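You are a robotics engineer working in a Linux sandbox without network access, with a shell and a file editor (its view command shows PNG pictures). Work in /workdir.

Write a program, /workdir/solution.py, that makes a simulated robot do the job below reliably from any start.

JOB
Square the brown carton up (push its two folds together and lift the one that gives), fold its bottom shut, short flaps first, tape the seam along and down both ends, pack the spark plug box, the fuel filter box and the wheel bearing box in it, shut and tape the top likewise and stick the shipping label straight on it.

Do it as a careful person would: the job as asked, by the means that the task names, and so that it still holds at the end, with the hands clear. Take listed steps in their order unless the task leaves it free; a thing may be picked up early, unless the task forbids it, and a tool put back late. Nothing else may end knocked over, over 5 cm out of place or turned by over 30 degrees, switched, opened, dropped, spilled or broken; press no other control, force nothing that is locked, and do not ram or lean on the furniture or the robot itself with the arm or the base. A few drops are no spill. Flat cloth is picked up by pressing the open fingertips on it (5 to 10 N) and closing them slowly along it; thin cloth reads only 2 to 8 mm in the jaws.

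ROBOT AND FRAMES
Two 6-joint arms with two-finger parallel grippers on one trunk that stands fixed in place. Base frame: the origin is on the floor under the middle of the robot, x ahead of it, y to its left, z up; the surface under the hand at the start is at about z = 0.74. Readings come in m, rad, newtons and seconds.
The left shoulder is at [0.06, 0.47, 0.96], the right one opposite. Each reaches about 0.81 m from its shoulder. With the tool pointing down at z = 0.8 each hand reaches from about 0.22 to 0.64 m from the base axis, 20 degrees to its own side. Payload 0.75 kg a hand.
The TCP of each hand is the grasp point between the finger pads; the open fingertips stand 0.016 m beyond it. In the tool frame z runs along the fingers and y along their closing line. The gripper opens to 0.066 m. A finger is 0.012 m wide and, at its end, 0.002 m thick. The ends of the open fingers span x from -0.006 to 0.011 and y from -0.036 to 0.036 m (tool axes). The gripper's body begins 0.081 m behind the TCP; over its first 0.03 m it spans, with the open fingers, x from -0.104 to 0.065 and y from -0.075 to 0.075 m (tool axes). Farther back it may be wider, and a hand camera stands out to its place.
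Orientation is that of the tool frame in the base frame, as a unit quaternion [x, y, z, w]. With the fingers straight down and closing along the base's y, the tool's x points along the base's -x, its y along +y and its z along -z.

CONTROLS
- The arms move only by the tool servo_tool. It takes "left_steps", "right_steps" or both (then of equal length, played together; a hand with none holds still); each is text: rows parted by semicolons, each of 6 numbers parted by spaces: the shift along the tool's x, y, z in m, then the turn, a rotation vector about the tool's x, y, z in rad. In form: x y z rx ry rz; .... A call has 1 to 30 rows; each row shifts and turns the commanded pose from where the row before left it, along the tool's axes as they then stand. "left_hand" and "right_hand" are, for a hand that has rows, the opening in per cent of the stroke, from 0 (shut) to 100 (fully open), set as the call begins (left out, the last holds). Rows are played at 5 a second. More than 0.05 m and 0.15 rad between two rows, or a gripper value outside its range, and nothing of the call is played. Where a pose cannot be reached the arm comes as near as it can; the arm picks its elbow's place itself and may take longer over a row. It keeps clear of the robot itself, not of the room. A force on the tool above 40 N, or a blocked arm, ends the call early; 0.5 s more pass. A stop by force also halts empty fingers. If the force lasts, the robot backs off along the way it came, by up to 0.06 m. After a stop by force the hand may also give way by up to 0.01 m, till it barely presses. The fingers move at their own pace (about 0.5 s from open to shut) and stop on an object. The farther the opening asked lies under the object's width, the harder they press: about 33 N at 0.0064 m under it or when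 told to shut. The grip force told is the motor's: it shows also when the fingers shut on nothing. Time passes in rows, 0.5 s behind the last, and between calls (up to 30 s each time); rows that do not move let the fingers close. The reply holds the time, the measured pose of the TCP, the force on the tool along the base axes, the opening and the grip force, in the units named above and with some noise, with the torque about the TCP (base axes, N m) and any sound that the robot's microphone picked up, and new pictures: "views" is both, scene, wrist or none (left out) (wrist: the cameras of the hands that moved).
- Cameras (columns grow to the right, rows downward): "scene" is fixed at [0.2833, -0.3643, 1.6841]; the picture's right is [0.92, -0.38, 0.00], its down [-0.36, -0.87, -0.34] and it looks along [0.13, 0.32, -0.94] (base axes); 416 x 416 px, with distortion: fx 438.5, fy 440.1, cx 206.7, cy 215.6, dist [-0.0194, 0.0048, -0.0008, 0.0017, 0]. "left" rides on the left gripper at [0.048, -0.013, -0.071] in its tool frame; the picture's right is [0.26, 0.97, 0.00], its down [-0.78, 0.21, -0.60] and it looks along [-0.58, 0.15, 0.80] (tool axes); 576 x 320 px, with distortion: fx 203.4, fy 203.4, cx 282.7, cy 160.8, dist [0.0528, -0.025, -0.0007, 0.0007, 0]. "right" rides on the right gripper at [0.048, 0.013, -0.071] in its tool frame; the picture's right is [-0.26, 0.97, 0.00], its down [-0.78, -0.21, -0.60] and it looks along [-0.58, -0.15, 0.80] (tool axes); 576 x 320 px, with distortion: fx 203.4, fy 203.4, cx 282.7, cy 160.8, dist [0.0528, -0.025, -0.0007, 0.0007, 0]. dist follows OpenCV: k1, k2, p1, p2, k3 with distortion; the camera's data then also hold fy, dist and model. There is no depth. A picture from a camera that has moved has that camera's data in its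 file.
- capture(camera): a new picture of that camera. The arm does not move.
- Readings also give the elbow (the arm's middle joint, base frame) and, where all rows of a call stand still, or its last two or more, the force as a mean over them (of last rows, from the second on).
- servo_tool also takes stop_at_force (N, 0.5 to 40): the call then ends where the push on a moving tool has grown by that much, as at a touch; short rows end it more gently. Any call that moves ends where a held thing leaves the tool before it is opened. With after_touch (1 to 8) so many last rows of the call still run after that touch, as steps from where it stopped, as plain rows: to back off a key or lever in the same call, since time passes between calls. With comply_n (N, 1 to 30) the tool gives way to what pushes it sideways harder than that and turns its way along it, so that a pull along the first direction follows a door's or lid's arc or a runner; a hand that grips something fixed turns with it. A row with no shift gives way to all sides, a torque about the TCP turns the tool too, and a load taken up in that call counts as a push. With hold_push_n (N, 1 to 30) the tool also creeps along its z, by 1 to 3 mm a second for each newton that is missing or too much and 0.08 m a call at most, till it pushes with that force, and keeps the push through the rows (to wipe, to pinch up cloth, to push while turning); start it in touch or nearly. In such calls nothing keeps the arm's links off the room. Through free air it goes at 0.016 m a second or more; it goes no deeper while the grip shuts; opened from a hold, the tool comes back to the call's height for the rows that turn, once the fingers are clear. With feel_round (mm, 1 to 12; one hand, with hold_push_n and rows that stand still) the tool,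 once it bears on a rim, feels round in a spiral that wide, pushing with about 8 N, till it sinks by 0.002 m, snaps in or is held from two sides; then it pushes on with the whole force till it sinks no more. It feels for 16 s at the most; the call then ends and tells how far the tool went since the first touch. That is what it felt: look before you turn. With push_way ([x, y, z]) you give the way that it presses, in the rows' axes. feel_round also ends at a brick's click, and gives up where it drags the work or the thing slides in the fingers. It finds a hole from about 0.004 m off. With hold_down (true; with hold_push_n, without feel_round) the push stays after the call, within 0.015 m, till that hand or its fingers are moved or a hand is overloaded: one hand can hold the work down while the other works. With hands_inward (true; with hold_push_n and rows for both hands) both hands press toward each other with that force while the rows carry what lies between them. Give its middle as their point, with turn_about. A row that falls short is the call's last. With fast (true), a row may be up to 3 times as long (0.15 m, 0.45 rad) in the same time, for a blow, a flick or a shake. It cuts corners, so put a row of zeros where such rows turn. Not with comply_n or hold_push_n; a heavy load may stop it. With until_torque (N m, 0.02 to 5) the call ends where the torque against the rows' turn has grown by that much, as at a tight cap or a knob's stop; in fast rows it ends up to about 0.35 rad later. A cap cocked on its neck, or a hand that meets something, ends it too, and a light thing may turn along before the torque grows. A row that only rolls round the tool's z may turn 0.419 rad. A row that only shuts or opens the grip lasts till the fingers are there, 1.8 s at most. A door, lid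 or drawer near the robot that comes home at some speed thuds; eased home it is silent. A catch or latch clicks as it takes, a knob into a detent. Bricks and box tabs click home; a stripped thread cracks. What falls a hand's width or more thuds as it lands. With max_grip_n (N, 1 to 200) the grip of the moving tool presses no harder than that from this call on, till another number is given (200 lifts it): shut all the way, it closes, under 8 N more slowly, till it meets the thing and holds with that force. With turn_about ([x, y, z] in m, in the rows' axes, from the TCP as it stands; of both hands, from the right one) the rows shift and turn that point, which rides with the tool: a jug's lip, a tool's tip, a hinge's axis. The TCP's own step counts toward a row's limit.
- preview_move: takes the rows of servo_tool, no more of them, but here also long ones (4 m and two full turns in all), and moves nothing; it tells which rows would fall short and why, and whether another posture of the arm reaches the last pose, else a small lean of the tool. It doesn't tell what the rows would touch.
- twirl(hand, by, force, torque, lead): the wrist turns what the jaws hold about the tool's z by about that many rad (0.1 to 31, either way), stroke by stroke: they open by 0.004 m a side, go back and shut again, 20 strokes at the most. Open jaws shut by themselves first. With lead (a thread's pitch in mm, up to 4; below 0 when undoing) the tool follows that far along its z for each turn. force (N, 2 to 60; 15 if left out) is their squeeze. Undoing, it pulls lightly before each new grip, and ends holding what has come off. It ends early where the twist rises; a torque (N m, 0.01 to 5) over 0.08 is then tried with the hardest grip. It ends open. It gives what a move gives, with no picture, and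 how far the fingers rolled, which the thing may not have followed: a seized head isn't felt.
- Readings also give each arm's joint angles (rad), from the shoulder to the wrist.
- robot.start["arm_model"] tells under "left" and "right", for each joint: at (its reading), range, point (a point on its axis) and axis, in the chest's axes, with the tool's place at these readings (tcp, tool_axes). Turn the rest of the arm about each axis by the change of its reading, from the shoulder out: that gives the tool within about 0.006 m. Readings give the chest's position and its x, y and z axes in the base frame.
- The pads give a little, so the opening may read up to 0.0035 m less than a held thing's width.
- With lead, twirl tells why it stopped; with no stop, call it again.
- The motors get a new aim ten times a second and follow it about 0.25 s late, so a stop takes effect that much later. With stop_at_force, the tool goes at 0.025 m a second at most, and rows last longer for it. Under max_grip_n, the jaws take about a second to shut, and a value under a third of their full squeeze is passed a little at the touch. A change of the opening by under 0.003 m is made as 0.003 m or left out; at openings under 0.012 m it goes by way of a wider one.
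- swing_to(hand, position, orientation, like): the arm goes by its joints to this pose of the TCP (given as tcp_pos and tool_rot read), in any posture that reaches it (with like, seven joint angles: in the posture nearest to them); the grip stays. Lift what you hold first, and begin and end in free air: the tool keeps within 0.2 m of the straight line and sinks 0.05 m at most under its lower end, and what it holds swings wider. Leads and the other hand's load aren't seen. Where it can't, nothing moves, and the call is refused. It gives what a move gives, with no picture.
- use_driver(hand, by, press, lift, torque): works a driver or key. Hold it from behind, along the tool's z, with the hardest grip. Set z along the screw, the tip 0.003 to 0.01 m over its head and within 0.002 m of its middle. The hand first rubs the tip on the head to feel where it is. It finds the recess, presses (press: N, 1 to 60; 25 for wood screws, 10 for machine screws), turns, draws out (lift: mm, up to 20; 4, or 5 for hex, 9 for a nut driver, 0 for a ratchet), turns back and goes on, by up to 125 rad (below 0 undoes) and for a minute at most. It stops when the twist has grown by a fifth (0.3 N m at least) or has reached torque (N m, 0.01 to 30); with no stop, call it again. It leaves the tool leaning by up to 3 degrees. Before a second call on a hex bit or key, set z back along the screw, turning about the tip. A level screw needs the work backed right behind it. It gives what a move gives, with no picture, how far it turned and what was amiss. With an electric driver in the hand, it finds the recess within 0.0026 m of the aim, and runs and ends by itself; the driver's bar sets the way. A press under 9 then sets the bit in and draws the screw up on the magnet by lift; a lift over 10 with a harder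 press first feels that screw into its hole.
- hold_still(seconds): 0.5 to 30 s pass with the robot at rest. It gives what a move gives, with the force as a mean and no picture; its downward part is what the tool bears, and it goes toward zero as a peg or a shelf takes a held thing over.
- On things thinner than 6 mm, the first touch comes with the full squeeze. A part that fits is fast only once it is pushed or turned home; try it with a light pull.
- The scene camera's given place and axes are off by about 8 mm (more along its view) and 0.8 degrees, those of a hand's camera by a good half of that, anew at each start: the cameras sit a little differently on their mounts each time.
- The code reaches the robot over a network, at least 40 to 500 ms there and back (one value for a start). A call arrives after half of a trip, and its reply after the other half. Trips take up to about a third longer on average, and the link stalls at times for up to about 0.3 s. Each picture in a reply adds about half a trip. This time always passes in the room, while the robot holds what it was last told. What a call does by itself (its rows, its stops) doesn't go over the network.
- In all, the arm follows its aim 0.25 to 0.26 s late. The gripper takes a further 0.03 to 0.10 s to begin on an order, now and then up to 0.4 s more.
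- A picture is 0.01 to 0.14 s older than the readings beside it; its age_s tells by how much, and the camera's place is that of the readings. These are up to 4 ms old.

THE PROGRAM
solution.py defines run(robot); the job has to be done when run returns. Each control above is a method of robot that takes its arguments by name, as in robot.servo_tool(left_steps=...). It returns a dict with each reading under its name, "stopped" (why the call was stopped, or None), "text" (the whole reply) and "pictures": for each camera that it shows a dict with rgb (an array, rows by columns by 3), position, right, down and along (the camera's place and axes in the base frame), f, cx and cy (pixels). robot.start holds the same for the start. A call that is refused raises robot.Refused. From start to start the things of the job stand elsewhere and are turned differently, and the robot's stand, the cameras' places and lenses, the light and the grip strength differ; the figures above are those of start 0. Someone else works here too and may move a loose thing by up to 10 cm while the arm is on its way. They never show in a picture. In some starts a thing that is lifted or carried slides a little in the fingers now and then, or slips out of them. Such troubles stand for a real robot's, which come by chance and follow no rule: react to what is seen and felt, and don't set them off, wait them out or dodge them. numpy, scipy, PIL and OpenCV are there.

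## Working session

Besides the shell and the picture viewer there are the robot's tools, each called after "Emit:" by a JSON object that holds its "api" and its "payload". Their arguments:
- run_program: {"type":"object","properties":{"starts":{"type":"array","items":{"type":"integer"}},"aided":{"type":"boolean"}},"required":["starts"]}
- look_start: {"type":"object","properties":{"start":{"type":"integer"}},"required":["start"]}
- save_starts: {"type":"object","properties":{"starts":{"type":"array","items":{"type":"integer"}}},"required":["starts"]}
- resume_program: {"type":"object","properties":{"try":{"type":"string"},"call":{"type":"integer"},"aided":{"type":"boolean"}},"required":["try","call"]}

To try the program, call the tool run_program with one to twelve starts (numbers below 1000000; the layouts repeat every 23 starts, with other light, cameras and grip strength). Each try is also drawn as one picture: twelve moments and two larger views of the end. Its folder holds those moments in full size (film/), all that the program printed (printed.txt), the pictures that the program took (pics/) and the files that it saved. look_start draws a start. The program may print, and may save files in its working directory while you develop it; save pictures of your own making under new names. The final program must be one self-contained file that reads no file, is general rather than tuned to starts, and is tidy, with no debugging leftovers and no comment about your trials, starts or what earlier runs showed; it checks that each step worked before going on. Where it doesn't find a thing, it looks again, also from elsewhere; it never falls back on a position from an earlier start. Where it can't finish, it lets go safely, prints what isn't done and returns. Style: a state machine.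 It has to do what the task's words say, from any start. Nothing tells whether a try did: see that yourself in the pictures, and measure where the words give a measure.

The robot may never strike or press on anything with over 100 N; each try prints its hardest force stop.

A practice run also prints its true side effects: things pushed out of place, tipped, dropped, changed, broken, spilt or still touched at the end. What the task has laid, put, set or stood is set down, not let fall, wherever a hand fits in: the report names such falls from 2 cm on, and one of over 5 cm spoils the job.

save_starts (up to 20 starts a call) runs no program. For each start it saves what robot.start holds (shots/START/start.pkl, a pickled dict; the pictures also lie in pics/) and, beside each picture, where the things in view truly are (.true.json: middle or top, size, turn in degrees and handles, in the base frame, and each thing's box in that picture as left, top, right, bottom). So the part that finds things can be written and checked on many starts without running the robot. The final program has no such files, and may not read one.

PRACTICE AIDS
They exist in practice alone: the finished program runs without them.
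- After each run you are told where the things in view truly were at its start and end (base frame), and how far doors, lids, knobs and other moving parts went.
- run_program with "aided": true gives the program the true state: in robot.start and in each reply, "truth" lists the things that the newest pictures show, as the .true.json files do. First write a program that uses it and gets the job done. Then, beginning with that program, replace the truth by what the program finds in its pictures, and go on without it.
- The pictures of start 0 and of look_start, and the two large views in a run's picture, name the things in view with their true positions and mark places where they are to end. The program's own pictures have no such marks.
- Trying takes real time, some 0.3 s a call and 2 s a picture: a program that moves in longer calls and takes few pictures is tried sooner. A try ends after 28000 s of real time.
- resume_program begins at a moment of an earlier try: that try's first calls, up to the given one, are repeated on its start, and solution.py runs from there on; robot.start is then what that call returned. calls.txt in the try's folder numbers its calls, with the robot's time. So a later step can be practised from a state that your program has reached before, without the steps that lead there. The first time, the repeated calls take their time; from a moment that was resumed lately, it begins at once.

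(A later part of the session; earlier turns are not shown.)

```bash
cd /workdir; cat src/p4_things.py src/p5_cell.py
```

```text
# ---------------------------------------------------------------- the things of the job

CARD = (TAN, ORANGE, WHITE)
END, SIDE, SHEET = 0.1115, 0.077, 0.00175        # middles of the carton's end and side walls; half the card's thickness
SHORT_HINGE, LONG_HINGE, FLAP = 0.0465, 0.0505, 0.075
LID = LONG_HINGE + SHEET                         # outer face of the shut long flaps
NEAR, FAR, LEFT, RIGHT = range(1, 5)             # where the upper flaps' angles stand in the carton's shape


class Carton(Thing):
    """The squared carton: x runs along the seam, z toward the end that is being worked on.

    Its shape is the shear, then the inward angles of the four upper and of the four lower flaps.
    """

    def __init__(self, pose):
        super().__init__("carton", None, pose, 0.008)
        self.shape = np.zeros(9)

    def parts(self, shape):
        shear = shape[0]
        across = SIDE * (rz(shear) @ Y)
        walls = ((-END * X, math.pi + shear, SIDE, SHORT_HINGE), (END * X, shear, SIDE, SHORT_HINGE),
                 (across, math.pi / 2, END, LONG_HINGE), (-across, -math.pi / 2, END, LONG_HINGE))
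        walls = [(Pose(middle, rz(yaw)), width, hinge) for middle, yaw, width, hinge in walls]
        parts = [Solid(wall, (SHEET, width + SHEET, hinge), CARD) for wall, width, hinge in walls]
        for up, angles in ((1, shape[1:5]), (-1, shape[5:])):
            for (wall, width, hinge), angle in zip(walls, angles):
                frame = wall @ Pose(up * hinge * Z, ry(-up * angle)) @ Pose(up * FLAP / 2 * Z)
                parts.append(Solid(frame, (SHEET, width - 0.0045, FLAP / 2), CARD))
        return parts

    def stood(self, place, pitch):
        """Its pose when it is tipped about its y by the pitch and just touches the table at the place."""
        R = place.R @ ry(pitch * DEG)
        depth = -min((part.points(1.0) @ R[2]).min() for part in self.parts(self.shape))
        return Pose((*place.p[:2], TABLE + depth), R)


def make_tube(crease):
    """The opened carton as it springs back while it lies on an end wall that starts from this crease."""
    rise = 74 * DEG
    tube = Carton(crease @ Pose(END * (rx(rise) @ Y) - SIDE * Y + SHEET * Z, rx(rise - 90 * DEG) @ ry(-90 * DEG)))
    tube.shape[0] = rise - 90 * DEG
    return tube


def make_flat_carton(place):
    return Thing("flat carton", [Solid(Pose(0.0055 * Z), (0.1245, 0.1825, 0.004), CARD)], flat(*place, TABLE), 0.012)


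def make_box(name, size, colours):
    return Thing(name, [Solid(Pose(), vec(*size) / 2, colours)], Pose((0, 0, BOARD_TOP + size[2] / 2)), 0.003)


def make_gun():
    """The tape gun: its frame lies in the roller, x away from the handle, y toward the roll, z along the roller."""
    parts = [Solid(Pose((-0.2295, 0.033, 0)), (0.0645, 0.0103, 0.016), (RED,)),
             Solid(Pose((-0.106, 0.06, 0)), (0.036, 0.036, 0.0245), (RED,), 24),
             Solid(Pose((-0.106, 0.06, 0)), (0.053, 0.053, 0.024), (ORANGE, RED), 24),
             Solid(flat(-0.033, 0.034, -61 * DEG), (0.045, 0.0003, 0.024), (ORANGE, TAN)),
             Solid(Pose(), (0.012, 0.012, 0.027), sides=12),
             Solid(Pose((-0.124, 0.047, -0.0275)), (0.054, 0.029, 0.0015)),
             Solid(flat(-0.045, 0.028, -32 * DEG, -0.0275), (0.05, 0.016, 0.0015))]
    return Thing("tape gun", parts, Pose((0, 0, BOARD_TOP + 0.029)), 0.004)


def make_label():
    return Thing("label", [Solid(Pose(), (0.057, 0.038, 0.0002), (WHITE,))], Pose((0, 0, BOARD_TOP + 0.075)), 0.005)


def make_leaflet():
    """The leaflet on its stand; its frame lies in its lower edge."""
    sheet = Pose(R=ry(30 * DEG)) @ Pose(0.152 * Z)
    return Thing("leaflet", [Solid(sheet, (0.001, 0.21, 0.152), (WHITE, TAN))], Pose((0, 0, TABLE)), 0.015)


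def block(name, place, size):
    """A plain box that stands at the place and only has to be kept clear of."""
    return Thing(name, [Solid(Pose(size[2] / 2 * Z), vec(*size) / 2)], place)


# ---------------------------------------------------------------- free moves and looks

EYES_FAR = ((-0.10, 0.26, 0.22), (0.06, 0.27, 0.22), (-0.2, 0.14, 0.25))
EYES_NEAR = ((-0.07, -0.03, 0.17), (0.03, -0.08, 0.18), (-0.12, 0.06, 0.24))


class Cell(Body):
    """The robot with a model of what stands round it. It plans free moves and keeps track of things."""

    MARGIN = 0.02

    def __init__(self, robot):
        super().__init__(robot)
        self.both = (self.left, self.right)
        self.table = block("table", flat(0.7, 0, 0, TABLE - 0.1), (0.9, 1.6, 0.1))
        self.things = [self.table, block("stand", flat(0, 0, 0, TABLE), (0.34, 1.4, 0.095))]
        self.things += [block("shoulder", Pose(arm.shoulder - (0.03, 0, 0.13)), (0.17, 0.17, 0.2)) for arm in self.both]

    def obstacles(self, *spared):
        return [solid for thing in self.things if thing not in spared and not thing.hold for solid in thing.solids]

    @staticmethod
    def clearance(arm, postures, solids, width=None):
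        """Distance between the arm and the nearest solid, in each posture."""
        bulks = [arm.bulk(q, width) for q in postures]
        points, radii = np.array([bulk[0] for bulk in bulks]), bulks[0][1]
        least = np.full(len(points), 0.1)
        for solid in solids:
            near = (solid.distance(points[:, ::7]) - radii[::7]).min(1) < least + 0.06
            if near.any():
                least[near] = np.minimum(least[near], (solid.distance(points[near]) - radii).min(1))
        return least

    def apart(self, postures):
        """Distance between the two arms in each row; postures maps the arms that move to as many rows."""
        count = len(next(iter(postures.values())))
        gaps = []
        for pair in zip(*(postures.get(arm, [arm.goal] * count) for arm in self.both)):
            (a, ra), (b, rb) = (arm.bulk(q) for arm, q in zip(self.both, pair))
            gaps.append((cdist(a, b) - ra[:, None] - rb).min() if a[:, 1].min() - b[:, 1].max() < 0.1 else 0.1)
        return np.array(gaps)

    def route(self, arm, goal, alone):
        """Postures that lead the arm to the goal through free air, or None. Alone, it also avoids the other arm."""
        solids = self.obstacles()

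        def free(postures):
            gaps = self.clearance(arm, postures, solids)
            return np.minimum(gaps, self.apart({arm: postures}) - 0.015) if alone else gaps

        def ways_out(q):
            pose, wrist = arm.fk(q), 1 if q[4] > 0 else -1
            home = unit((arm.shoulder - pose.p) * (1, 1, 0))
            poses = [pose.back(0.07)] + [pose.shifted(up * Z + out * home) for up, out in
                                         ((0.07, 0), (0.05, 0.07), (0.13, 0.03), (0.12, 0.12), (0.2, 0.08))]
            return [[]] + [[arm.ik(p, wrist)] for p in poses if arm.room(p, wrist) > 0.03]

        needed = min(self.MARGIN, *(free([arm.goal, goal]) - 0.002))
        checked = {}

        def passable(a, b):
            key = a.tobytes() + b.tobytes()
            if key not in checked:
                count = 2 + int(max(abs(b - a).max() / 0.15, abs(b - a)[:3].max() / 0.04))
                checked[key] = free(np.linspace(a, b, count)).min() >= needed
            return checked[key]

        middles = ([], [REST], [np.r_[REST[:3], goal[3:]]], [np.r_[REST[:3], arm.goal[3:]], np.r_[REST[:3], goal[3:]]])
        routes = [[arm.goal, *a, *m, *b, goal] for a in ways_out(arm.goal) for m in middles for b in ways_out(goal)]
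        routes.sort(key=lambda stops: (abs(np.diff(stops, axis=0)) * (3, 3, 3, 1, 1, 1)).max(1).sum() + 0.1 * len(stops))
        return next((stops[1:] for stops in routes if all(map(passable, stops, stops[1:]))), None)

    def travel(self, goals, **options):
        """Brings arms to postures through free air, together where they keep clear of each other."""
        routes = {arm: self.route(arm, q, len(goals) == 1) for arm, q in goals.items()}
        if None in routes.values():
            raise Trouble("no free way was found for an arm")
        if len(goals) > 1:
            gaps = self.apart(self.paced(routes))
            if gaps.min() < min(0.035, gaps[0] - 0.003, gaps[-1] - 0.003):
                self.travel({self.left: REST})
                for arm in (self.right, self.left):
                    self.travel({arm: goals[arm]}, **{k: v for k, v in options.items() if k.startswith(arm.name)})
                return
        self.sweep(routes, **options)
        for arm, q in goals.items():
            if abs(arm.q - q).max() > 0.2:
                self.swing(arm, q)

    @staticmethod
    def take(arm, thing, hold):
        arm.held, thing.hold = thing, hold

    @staticmethod
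    def leave(arm, place):
        arm.held.pose, arm.held.hold = place, None
        arm.held, arm.load, arm.probe = None, Arm.load, Arm.probe

    def anchor(self, *arms):
        for arm in arms:
            arm.drift = np.zeros(6)
            self.swing(arm, arm.goal)

    def vantage(self, arm, eye, target, other):
        """The nearest free posture that puts the hand's camera at the eye and the target above its fingers, or None.

        If the other arm is about to move, other maps it to its goal.
        """
        postures = []
        for roll, wrist in itertools.product(np.arange(0, 360, 20) * DEG, (1, -1)):
            pose = Pose(eye, aim(target - eye, vec(1, 0.01, 0.02)) @ rz(roll) @ rx(-0.25)) @ arm.seat.inv()
            if arm.room(pose, wrist) > 0.15:
                postures.append(arm.ik(pose, wrist))
        postures.sort(key=lambda q: abs(q - arm.goal).max())
        solids = self.obstacles()
        return next((q for q in postures if self.clearance(arm, [q], solids)[0] > 0.035
                     and self.apart({a: [goal] for a, goal in {**other, arm: q}.items()})[0] > 0.045), None)

    def views(self, *arms):
        """Pictures from the scene camera and from these hands."""
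        return [self.look(camera) for camera in ["scene"] + [arm.name for arm in arms]]

    def look_at(self, target, offsets):
        """Pictures of a place; offsets maps arms to where their cameras are to stand from it."""
        goals = {}
        for arm, offset in offsets.items():
            q = self.vantage(arm, target + offset, target, goals)
            if q is not None:
                goals[arm] = q
        if goals:
            self.travel(goals)
        return self.views(*goals)

    def fit(self, thing, views):
        """Fits a thing to the views and tells whether they show it there. If not, it stays as it was thought to be."""
        before = thing.pose, thing.shape
        share, count = refine(thing, views, self.obstacles(thing, self.table), thing.spread, Pose(thing.pose.p))
        if count >= 25 and share > 0.45:
            return True
        thing.pose, thing.shape = before
        return False

    def gauge(self, arm, spread):
        """Looks how the thing in a hand sits between the fingers."""
        thing = arm.held
        thing.pose = arm.pose @ thing.hold
        refine(thing, [self.look(arm.name)], [], spread, arm.pose.back(-0.01), 12.0)
        thing.hold = arm.pose.inv() @ thing.pose

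    def spot(self, thing, views, reach, swing):
        """Searches the views for a thing, round the place where it was thought to be."""
        before = thing.pose
        seek(thing, views, reach, swing)
        if self.fit(thing, views):
            return True
        thing.pose = before
        return False

    def find(self, thing, arms, reach=0.13, swing=0.7):
        """Looks at a thing, from one side after the other until it is found. Returns the views that show it."""
        for x, y, z in EYES_FAR if thing.step > 0.006 else EYES_NEAR:
            views = self.look_at(thing.middle, {arm: (x, y * arm.side, z) for arm in arms})
            if self.fit(thing, views) or self.spot(thing, views, reach, swing):
                return views
        raise Trouble(f"the {thing.name} was not found")

    def approach(self, thing, poses, wrist, watch=(), **options):
        """Brings hands to poses that hang on where a thing is, and follows it if it has been moved meanwhile.

        The cameras of the hands that watch are used as well.
        """
        for _ in range(4):
            goals = {arm: arm.posture(pose, wrist) for arm, pose in poses().items()}
            self.travel(goals, **options)
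            self.anchor(*goals)
            self.settle(*goals)
            before = thing.pose
            if not self.fit(thing, self.views(*goals, *watch)):
                self.find(thing, watch or list(goals))
            elif np.less(before.gap(thing.pose), (0.008, 0.08)).all():
                return
        raise Trouble(f"the {thing.name} is not where it was seen")
```

```bash
cd /workdir; cat src/p6_grips.py src/p7_carton.py
```

```text
# ---------------------------------------------------------------- where the hands go; angles in degrees
# A function that takes a side (1 left, -1 right) gives the tool's pose and the force that it exerts there.

def sin(degrees):
    return math.sin(degrees * DEG)


def cos(degrees):
    return math.cos(degrees * DEG)


def slant(heading, tilt):
    """Fingers that point down and are tilted toward the heading."""
    return rz(heading * DEG) @ ry(-tilt * DEG) @ DOWN


def corner_at(point, R, x=0.004):
    """Tool pose that puts the fingertips at the point; x picks their far edge (-0.002), middle or camera edge (0.01)."""
    return Pose(point - R @ vec(x, 0, TIP), R)


def resting(point, R, normal=Z):
    """Tool pose whose fingertips rest on a surface at the point."""
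    return corner_at(point + normal * (abs(normal @ R) @ (0.006, 0.001, 0)), R)


def fork(side, frame, y, z, tilt, force=0.0, down=0.0):
    """Open fingers that stand against a fold of the carton."""
    pose = corner_at(vec(0, y, max(z, 0.012 * sin(tilt))), slant(-90 * side, tilt), -0.002)
    return frame @ pose, -side * force * frame.R[:, 1] - down * Z


def forks_on_folds(side, frame, opening, rise, crease, left_tilt, right_tilt, force, low):
    """The tube stands on a crease, is opened so far, and its long lower wall has risen so far from the table."""
    spread, lifted = 0.0025 * sin(opening / 2), opening - rise
    if side > 0:
        return fork(1, frame, crease + 0.22 * cos(rise) + spread, 0.22 * sin(rise) + 0.001 - low, left_tilt, force,
                    (3 + force / 4) * (rise < 1))
    return fork(-1, frame, crease - 0.148 * cos(lifted) - spread, max(0.15 * sin(lifted) - 0.001 - low, 0.011),
                right_tilt, force)


def dragging(side, frame, lift=0.0, force=0.0, goal=None):
    """Open fingers on top of the flat carton, which they draw toward the goal."""
    point = vec(0, side * 0.11, 0.007 + lift)
    draw = unit(goal @ point - frame @ point) if goal else np.zeros(3)
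    return frame @ resting(point, slant(-90 * side, 15)), force * (0.4 * draw - Z)


def skew(side, K):
    """How far the right hand stays behind the carton's turn, to spare its reach."""
    return -0.7 * math.atan2(-K.R[0, 1], K.R[1, 1]) if side < 0 else 0.0


def palm(side, K, lean, force=0.0, out=0.0):
    """Fingertips against a long wall; they grip the card only while they point no more than a little downward."""
    normal, above = K.R @ (side * Y), K.R @ ry(lean * DEG) @ Z
    tilt = math.asin(min(sin(25), 0.2 / max(0.01, above[2]))) / DEG
    R = rz(skew(side, K)) @ aim(-(normal * cos(tilt) + above * sin(tilt)), -above)
    return tip_at(K.p + normal * (SIDE + 0.0015 + out + 0.002 * sin(tilt)), R), -force * normal


def splaying(side, K, angle, load=1.0):
    """Shut fingers that bend a long flap outward."""
    radius, tilt = 0.058, np.interp(angle, (30, 115), (33, 18 if side > 0 else 33))
    way, normal = vec(0, side * sin(angle), cos(angle)), vec(0, -side * cos(angle), sin(angle))
    gap = SHEET + (FLAP - radius) * max(0.0, math.tan((tilt + 16 - angle) * DEG))
    point = vec(0, side * SIDE, LONG_HINGE) + radius * way + gap * normal
    return K @ corner_at(point, slant(-90 * side + skew(side, K) / DEG, tilt), 0.01), -load * 0.25 / radius * K.R @ normal


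def folding_short(side, K, angle, load=1.0):
    """Shut fingers that fold a short flap inward: the left hand the far one.

    The hands lean away from each other, and are turned so that the fingers' tapered sides do not shear the carton.
    """
    radius, lean = np.interp(angle, (20, 60, 90, 146), (0.058, 0.041, 0.037, 0.04)), np.interp(angle, (0, 50, 110, 140), (0, 6, 6, 0))
    way, normal = vec(-side * sin(angle), 0, cos(angle)), vec(side * cos(angle), 0, sin(angle))
    gap = SHEET + (FLAP - radius) * math.tan(max(0, 18 - angle) * DEG) + 0.002 * abs(cos(angle))
    point = vec(side * END, 0, SHORT_HINGE) + radius * way + gap * normal
    R = ry(side * lean * DEG) @ slant(-90 * side - 7, np.interp(angle, (20, 120), (28, 11)))
    return K @ corner_at(point, R, 0.01), -load * 0.22 / radius * K.R @ normal


def folding_long(side, K, angle, load=1.0, out=0.0):
    """Shut fingers that fold a long flap inward. At first they slide toward its hinge, which holds the carton down."""
    radius = np.interp(angle, (-65, -18, 10), (0.064, 0.059, 0.056))
    way, normal = vec(0, -side * sin(angle), cos(angle)), vec(0, side * cos(angle), sin(angle))
    R = slant(-78 - K.yaw / DEG, 45) if side > 0 else slant(57, 50)
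    gap = SHEET + (FLAP - radius) * math.tan(max(0, -18 - angle) * DEG)
    point = vec(0.03, side * (SIDE + out), LONG_HINGE) + radius * way + gap * normal
    steep = max(angle, 15)
    push = vec(0, side * cos(steep), sin(steep))
    return K @ resting(point, R, push), -load * 0.25 / radius * K.R @ push


def straddling(K, y=0.0, lift=0.0):
    """The right hand's open fingers across the seam, one on each long flap; the one on the left flap may be lifted."""
    R = slant(57, 50)
    across = unit(np.cross(R[:, 1] * np.sign(R[0, 1]), Z))
    return K @ resting(vec(0.03, y, LID + lift / 2), turn(-across * lift / STROKE) @ R)


def holding_side(K):
    """The right hand's open fingers on the right long flap, clear of the tape."""
    return K @ resting(vec(-0.02, -0.06, LID), slant(72, 50))


GUN_MASS, GUN_CENTRE = 0.38, vec(-0.115, 0.05, 0)
GUN_GRIP = tip_at(vec(-0.19, 0.033, -0.014), DOWN @ rz(math.pi))       # the tool's pose in the gun's frame
ROLLER = 0.012


def about(point, R):
    return Pose(point - R @ point, R)


def grasping(G):
    """Fingers round the handle of the gun that lies at G, a little rolled to keep the forearm off its stop."""
    return (G @ about(vec(0, 0.033, 0), rx(-10 * DEG)) @ GUN_GRIP).shifted(-0.001 * Z)


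def rolled(G, angle, lift=0.0):
    """The gun that lay at G, rolled up onto the rim of its roll, and turned there to spare the wrist."""
    rim, swing = vec(-0.106, 0.113, -0.027), max(0.0, 14 * DEG - G.yaw) * np.clip((angle - 30) / 55, 0, 1)
    return (G @ about(rim, rz(swing) @ rx(-angle * DEG))).shifted(lift * Z)


def gun_over(K, x, z, lean):
    """The gun with its roller across the seam, and its handle leaning from the upright toward the far end."""
    return K @ Pose((x, 0, z), ry(lean * DEG) @ np.column_stack([-Z, -X, Y]))


def taping(hold, K, x, z, lean, forward=0.0, up=0.0):
    """The tool's pose that puts the roller there while it exerts these forces; the wrist's roll gives under them."""
    G, force = gun_over(K, x, z, lean), K.R @ vec(forward, 0, up)
    tool = G @ hold.inv()
    twist = (np.cross(G.p - tool.p, force) + np.cross(G @ GUN_CENTRE - tool.p, 9.81 * GUN_MASS * Z)) @ tool.R[:, 2]
    return tool @ Pose(R=rz(2.5 * DEG * twist)), force


def pinching(B, height, heading, lean, along):
    """Fingers round the top of a box whose middle is at B."""
    return B @ Pose(R=rz(heading * DEG)) @ corner_at(vec(along, 0, height / 2 - 0.011), slant(0, lean))


def nipping(F, yaw, x, z, y=0.0):
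    """Fingers above and below a label whose frame is F, turned by the yaw from its length."""
    return F @ tip_at(vec(x, y, z), ry(22 * DEG) @ rz(yaw * DEG) @ aim(X, Y)) @ Pose(-0.004 * X)


# ---------------------------------------------------------------- squaring, turning and folding the carton

LANE = flat(0.43, 0.025, 0, TABLE)                # where the carton is opened and tumbled
WORK = {"bottom": flat(0.375, 0.035, 34 * DEG, TABLE), "packing": flat(0.345, 0.022, 25 * DEG, TABLE),
        "top": flat(0.423, 0.064, 42.5 * DEG, TABLE)}
STANDING_SPREAD = (0.02, 0.02, 0, 0, 0, 0.1, 0.02, 0.2, 0.2, 0.2, 0.2)
LYING_SPREAD = (0.02, 0.02, 0.003, 0.08, 0, 0.1, 0.08)

# Stations of forks_on_folds. The tube is opened well past square, as it springs back, and then rolled onto an end wall.
OPENING = np.array([(8, 0, -0.035, 12, 2, 21, 0), (14, 0, -0.035, 13, 3, 16, 0), (22, 0, -0.035, 15, 4, 10, 0),
                    (30, 0, -0.035, 17, 6, 7, 0), (45, 4, -0.044, 22, 8, 4, 0), (60, 11, -0.052, 27, 8, 3, 0),
                    (90, 22, -0.09, 36, 8, 3, 0), (115, 35, -0.11, 44, 12, 3, 0), (130, 41, -0.12, 50, 16, 3, 0),
                    (140, 45, -0.13, 54, 20, 3, 0), (134, 55, -0.1, 48, 24, 4, 0.004),
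                    (124, 63, -0.06, 42, 28, 4, 0.006), (112, 70, -0.015, 36, 33, 3, 0.008),
                    (100, 78, 0.03, 30, 38, 2, 0.008), (88, 85, 0.068, 28, 42, 1, 0.008)])
FORK_TRIES = ((12, 1, 22), (9, 6, 25), (15, 6, 25))   # tilts of the left and right fingers, and push
SQUEEZE, LIFT = 14.0, 0.015
SPLAY = {"bottom": (45, 22), "top": (115, 63)}    # how far the long flaps are bent outward, and where they stay


class Folder(Cell):
    """The states that work on the carton itself. Each returns the name of the next."""

    blank = carton = spares_board = None
    boxes = ()                                    # those that are not yet packed
    end = "bottom"
    attempt = 0                                   # how often the present state has failed

    shorts_down = False

    def flaps(self, *which):
        return self.carton.shape[list(which)] / DEG

    @property
    def splayed(self):
        return self.flaps(LEFT, RIGHT).max() < 14 - SPLAY[self.end][1]

    @property
    def bench(self):
        """Where the carton has to stand for what comes next."""
        return WORK["packing" if self.end == "top" and (self.boxes or self.splayed) else self.end]

    def astray(self, leeway):
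        shift, swing = self.footing().gap(self.bench)
        return max(shift / 0.01, swing / (2.5 * DEG)) > leeway

    def fork_room(self, place):
        """How much room the hands have at the folds of a flat carton that lies at the place."""
        gaps = []
        for arm, tilt, spared in zip(self.both, FORK_TRIES[0], (None, self.spares_board)):
            poses = [fork(arm.side, place, arm.side * 0.19, 0, tilt)[0], forks_on_folds(arm.side, place, *OPENING[4])[0]]
            if min(arm.room(pose, 1) for pose in poses) < 0.15:
                return -1.0
            solids = self.obstacles(self.blank, self.table, spared)
            gaps += [self.clearance(arm, [arm.ik(pose, 1) for pose in poses], solids, STROKE).min()]
        return min(gaps)

    def best_place(self):
        """The place near by that leaves most room at the folds, and that the flat carton can be slid to."""
        now, outline = self.blank.pose, lattice((-0.126, -0.185, 0.003), (0.126, 0.185, 0.003))
        solids = self.obstacles(self.blank, self.table)

        def gaps(place):
            return np.array([solid.distance((place @ outline) * (1, 1, 0) + solid.frame.p[2] * Z).min() for solid in solids])

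        def worth(place):
            shift, swing = now.gap(place)
            return min(self.fork_room(place), 0.012) - 0.03 * shift - 0.004 * swing - 0.02 * abs(place.p[0] - 0.45)

        allowed = np.minimum(gaps(now) - 0.001, 0.003)
        places = [flat(x, y, yaw * DEG, TABLE) for x in (0.42, 0.45, 0.48)
                  for y in now.p[1] + np.arange(-0.06, 0.061, 0.006) for yaw in range(-20, 21, 5)]
        for place in sorted(places, key=worth, reverse=True):
            if all((gaps(now.toward(place, t)) > allowed).all() for t in (0.25, 0.5, 0.75, 1)):
                return place
        return now

    def make_room(self):
        """Slides the flat carton along the table if the fingers cannot get behind both of its folds."""
        blank, hands = self.blank, self.both
        if self.fork_room(blank.pose) > 0.003:
            return "square"
        self.approach(blank, lambda: {arm: dragging(arm.side, blank.pose, 0.05)[0] for arm in hands}, 1,
                      left_hand=100, right_hand=100)
        start, goal = blank.pose, self.best_place()
        self.follow(hands, dragging, [(start, 0.01)], speed=0.08)
        self.follow(hands, dragging, [(start,)], speed=0.02)
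        self.press({arm: -9 * Z for arm in hands})
        beyond = start.toward(goal, 1.2)
        self.press({arm: dragging(arm.side, start, 0, 9, beyond)[1] for arm in hands}, 2)
        self.follow(hands, dragging, [(start.toward(goal, t), 0, 9, beyond) for t in (0.25, 0.5, 0.75, 1)], speed=0.02, spin=0.2)
        self.expect(hands, 0.02, "the flat carton does not slide")
        self.press({arm: 0 * Z for arm in hands})
        self.follow(hands, dragging, [(goal, 0.05)], speed=0.08)
        blank.pose = goal
        self.find(blank, hands)
        return "make_room"

    def square(self):
        """Pushes the two folds together, lifts the right one, and leaves the opened tube on an end wall."""
        blank, hands = self.blank, self.both
        left_tilt, right_tilt, push = FORK_TRIES[self.attempt % len(FORK_TRIES)]

        def beside(side, out, left_up, right_up, force=0.0, down=0.0):
            if side > 0:
                return fork(1, blank.pose, out, left_up, left_tilt, force, down)
            return fork(-1, blank.pose, -out, right_up, right_tilt, force)

        self.approach(blank, lambda: {arm: beside(arm.side, 0.193, 0.05, 0.05)[0] for arm in hands}, 1,
                      left_hand=100, right_hand=100)
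        if self.fork_room(blank.pose) < 0:
            return "make_room"
        tips = beside(-1, 0.191, 0, 0.002)[0] @ finger_points(STROKE)
        low = 0.002 if self.spares_board.solids[0].distance(tips).min() > 0.002 else 0.007
        self.follow(hands, beside, [(0.193, 0.016, 0.016)], speed=0.08)
        self.settle(*hands)
        self.follow(hands, beside, [(0.191, 0, low)], speed=0.03)
        self.press({self.left: -7 * Z}, 3)
        self.follow(hands, beside, [(0.1835, -0.0015, low, 0, 4)], speed=0.02)
        self.press({arm: beside(arm.side, 0.1835, 0, low, push, 9)[1] for arm in hands})
        self.expect(hands, 0.009, "the fingers slid over a fold of the flat carton")
        self.follow(hands, beside, [(0.1835, -0.0015, 0.016, push, 9)], speed=0.01)
        self.expect(hands, 0.009, "the fold was not lifted")
        start, stations = blank.pose, np.column_stack([OPENING, np.interp(range(len(OPENING)), (4, 8), (0, 1))])
        for first, last in ((0, 3), (3, 5), (5, 9), (9, 14)):
            fine = np.vstack([np.linspace(stations[i], stations[i + 1], 3, endpoint=False) for i in range(first, last)]
                             + [stations[last]])
            self.follow(hands, forks_on_folds, [(start.toward(LANE, s[-1]), *s[:-1]) for s in fine],
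                        speed=0.04 if last < 6 else 0.06)
            self.expect(hands, 0.012, "the carton did not open between the hands")
        self.move({self.left: [self.left.target.shifted(d) for d in (0.03 * Y, vec(0, 0.09, 0.03))],
                   self.right: [self.right.target.shifted(d) for d in (vec(0, -0.02, 0.01), vec(0, -0.06, 0.15))]}, speed=0.08)
        self.carton = make_tube(LANE @ Pose((OPENING[-1, 2] - 0.01) * Y))
        self.carton.spread = LYING_SPREAD
        self.things[self.things.index(blank)] = self.carton
        self.find(self.carton, hands)
        return "stand_up"

    def footing(self):
        """Where the carton is on the table; for a lying one that leans, where it will be once it is squared."""
        K = self.carton.pose
        middle = K.p - 0.75 * END * K.R[2, 0] * K.R[:, 0]
        return flat(*middle[:2], math.atan2(-K.R[0, 1], K.R[1, 1]), TABLE)

    def carry(self, pitch, stops, lean):
        """Takes the carton between the hands as it lies at the pitch, and tips and turns it through the stops.

        Each stop is a place and a pitch. The lean turns the fingers about the line between the hands.
        """
        carton, hands = self.carton, self.both
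        above = 0.032 * (self.end == "top")
        eaves = 0.05 * (self.end == "top" and self.splayed)
        wide = 0.03 + eaves + END * abs(math.sin(carton.shape[0])) * (pitch != 0)

        def holding(side, place, pitch, lift=0.0, force=0.0, out=0.0):
            return palm(side, carton.stood(place, pitch).shifted(lift * Z) @ Pose(above * Z), lean, force, out)

        self.approach(carton, lambda: {arm: holding(arm.side, self.footing(), pitch, 0.015, out=wide)[0] for arm in hands},
                      -1, left_hand=100, right_hand=0)
        start = (self.footing(), pitch)
        carton.shape[0] = 0
        self.follow(hands, holding, [(*start, 0, 0, wide - 0.015), start], speed=0.03)
        self.press({arm: holding(arm.side, *start, 0, SQUEEZE)[1] for arm in hands})
        self.expect(hands, 0.012, "the carton is not between the hands")
        self.follow(hands, holding, [(*start, LIFT, SQUEEZE)], speed=0.04)
        for (a, first), (b, last) in zip([start, *stops], stops):
            self.follow(hands, holding, [(a.toward(b, t), first + t * (last - first), LIFT, SQUEEZE)
                                         for t in np.linspace(0.1, 1, 10)], speed=0.08, spin=0.4)
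            carton.pose = carton.stood(b, last)
            self.expect(hands, 0.012, "the carton slipped from between the hands")
        self.follow(hands, holding, [(*stops[-1], -0.001, SQUEEZE)], speed=0.02)
        self.press({arm: 0 * Z for arm in hands})
        self.follow(hands, holding, [(*stops[-1], 0.002, 0, 0.012), (*stops[-1], 0.035, 0, 0.03 + 1.2 * eaves)], speed=0.04)

    def stand_up(self):
        """Stands the lying carton up, with the end that points toward the robot on top."""
        self.carry(-90, [(LANE, -10), (self.bench, 0)], 15)
        self.carton.spread = STANDING_SPREAD
        self.find(self.carton, self.both)
        return "place"

    def place(self):
        """Sets the standing carton right if it is not square or not where the arms can work on it."""
        if self.astray(1) or abs(self.carton.shape[0]) > 4 * DEG and not self.shorts_down:
            self.carry(0, [(self.bench, 0)], 0)
            self.find(self.carton, self.both)
            return "place"
        if self.shorts_down:
            return "fold_long"
        if not self.splayed:
            return "splay"
        return "fetch_box" if self.end == "top" and self.boxes else "fold_short"

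    def lay_down(self):
        """Tips the carton, whose bottom is taped, away from the robot, so that its top points toward it."""
        carton = self.carton
        self.carry(0, [(LANE, 10), (LANE, 90)], -15)
        carton.pose, carton.spread = carton.stood(LANE, 90) @ Pose(R=ry(math.pi)), LYING_SPREAD
        carton.shape = np.r_[np.zeros(5), np.full(4, 90 * DEG)]
        self.end, self.shorts_down = "top", False
        self.find(carton, self.both)
        return "stand_up"

    def bend(self, grip, stations, speed=0.04, within=0.011):
        """Leads both hands along the arcs of two flaps."""
        self.follow(self.both, grip, [(self.carton.pose, *np.atleast_1d(station)) for station in stations], speed=speed)
        self.expect(self.both, within, "a flap does not give")

    def rise(self, height):
        self.move({arm: arm.target.shifted(height * Z) for arm in self.both})

    def splay(self):
        """Bends the long flaps outward, so that the hands have room over the opening."""
        carton, hands = self.carton, self.both
        self.approach(carton, lambda: {arm: splaying(arm.side, carton.pose, -3)[0].shifted(0.045 * Z) for arm in hands}, 1,
                      left_hand=0, right_hand=0)
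        self.bend(splaying, [(-3, 0)], 0.06)
        self.settle(*hands)
        most, rest = SPLAY[self.end]
        self.bend(splaying, np.arange(5, most + 1, 10))
        self.pause(2)
        self.bend(splaying, [(angle, 0) for angle in np.linspace(most - 20, 0.5 * rest - 8, 4)], 0.06)
        self.rise(0.06)
        carton.shape[[LEFT, RIGHT]] = -rest * DEG
        self.find(carton, hands)
        if not self.splayed:
            raise Trouble("the long flaps did not stay open")
        return "place"

    def fold_short(self):
        """Folds both short flaps deep into the carton, so that they spring back no farther than level."""
        carton, hands = self.carton, self.both
        self.approach(carton, lambda: {arm: folding_short(arm.side, carton.pose, -10)[0].shifted(0.045 * Z) for arm in hands},
                      1, left_hand=0, right_hand=0)
        self.bend(folding_short, [(-10, 0)], 0.08)
        self.settle(*hands)
        for angles in ((0, 15, 30, 45, 60), (75, 90, 105), (120, 135, 146, 156)):
            self.bend(folding_short, angles)
        self.pause(2.5)
        self.bend(folding_short, [(angle, 0) for angle in (120, 90, 55)], 0.05)
        self.rise(0.04)
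        carton.shape[[NEAR, FAR]] = 88 * DEG
        self.find(carton, hands)
        if self.flaps(NEAR, FAR).min() < 76:
            raise Trouble("the short flaps did not stay down")
        self.shorts_down = True
        return "fold_long"

    def fold_long(self):
        """Folds the long flaps over the short ones and leaves the right hand on both."""
        carton, (left, right) = self.carton, self.both
        first = self.flaps(LEFT, RIGHT).min()
        self.approach(carton, lambda: {arm: folding_long(arm.side, carton.pose, first, 0, 0.02)[0].shifted(0.06 * Z)
                                       for arm in self.both}, 1, left_hand=0, right_hand=0)
        self.bend(folding_long, [(first, 0, 0.02)], 0.1)
        self.settle(left, right)
        self.bend(folding_long, [(first, 0.3), *np.linspace(first + 8, 90, 13)], within=0.012)
        K = carton.pose
        carton.shape[1:5] = 90 * DEG
        self.move({right: straddling(K, -0.015, 0.008)}, speed=0.005, right_hand=100)
        self.move({right: [straddling(K, -0.003, 0.008), straddling(K)]}, speed=0.02)
        self.press({right: -18 * Z, left: 0 * Z})
        self.move({left: left.target.back(0.1).shifted(0.05 * Z)}, left_hand=100)
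        self.expect([right], 0.009, "the long flaps are not down")
        self.find(carton, [left])
        if self.flaps(LEFT, RIGHT).min() < 80:
            raise Trouble("a long flap got away from the fingers")
        if not self.astray(1.3):
            return "fetch_gun"
        self.press({right: 0 * Z})
        self.move({right: right.target.shifted(0.08 * Z)}, speed=0.05)
        carton.shape[[LEFT, RIGHT]] = 35 * DEG
        self.find(carton, self.both)
        return "place"
```

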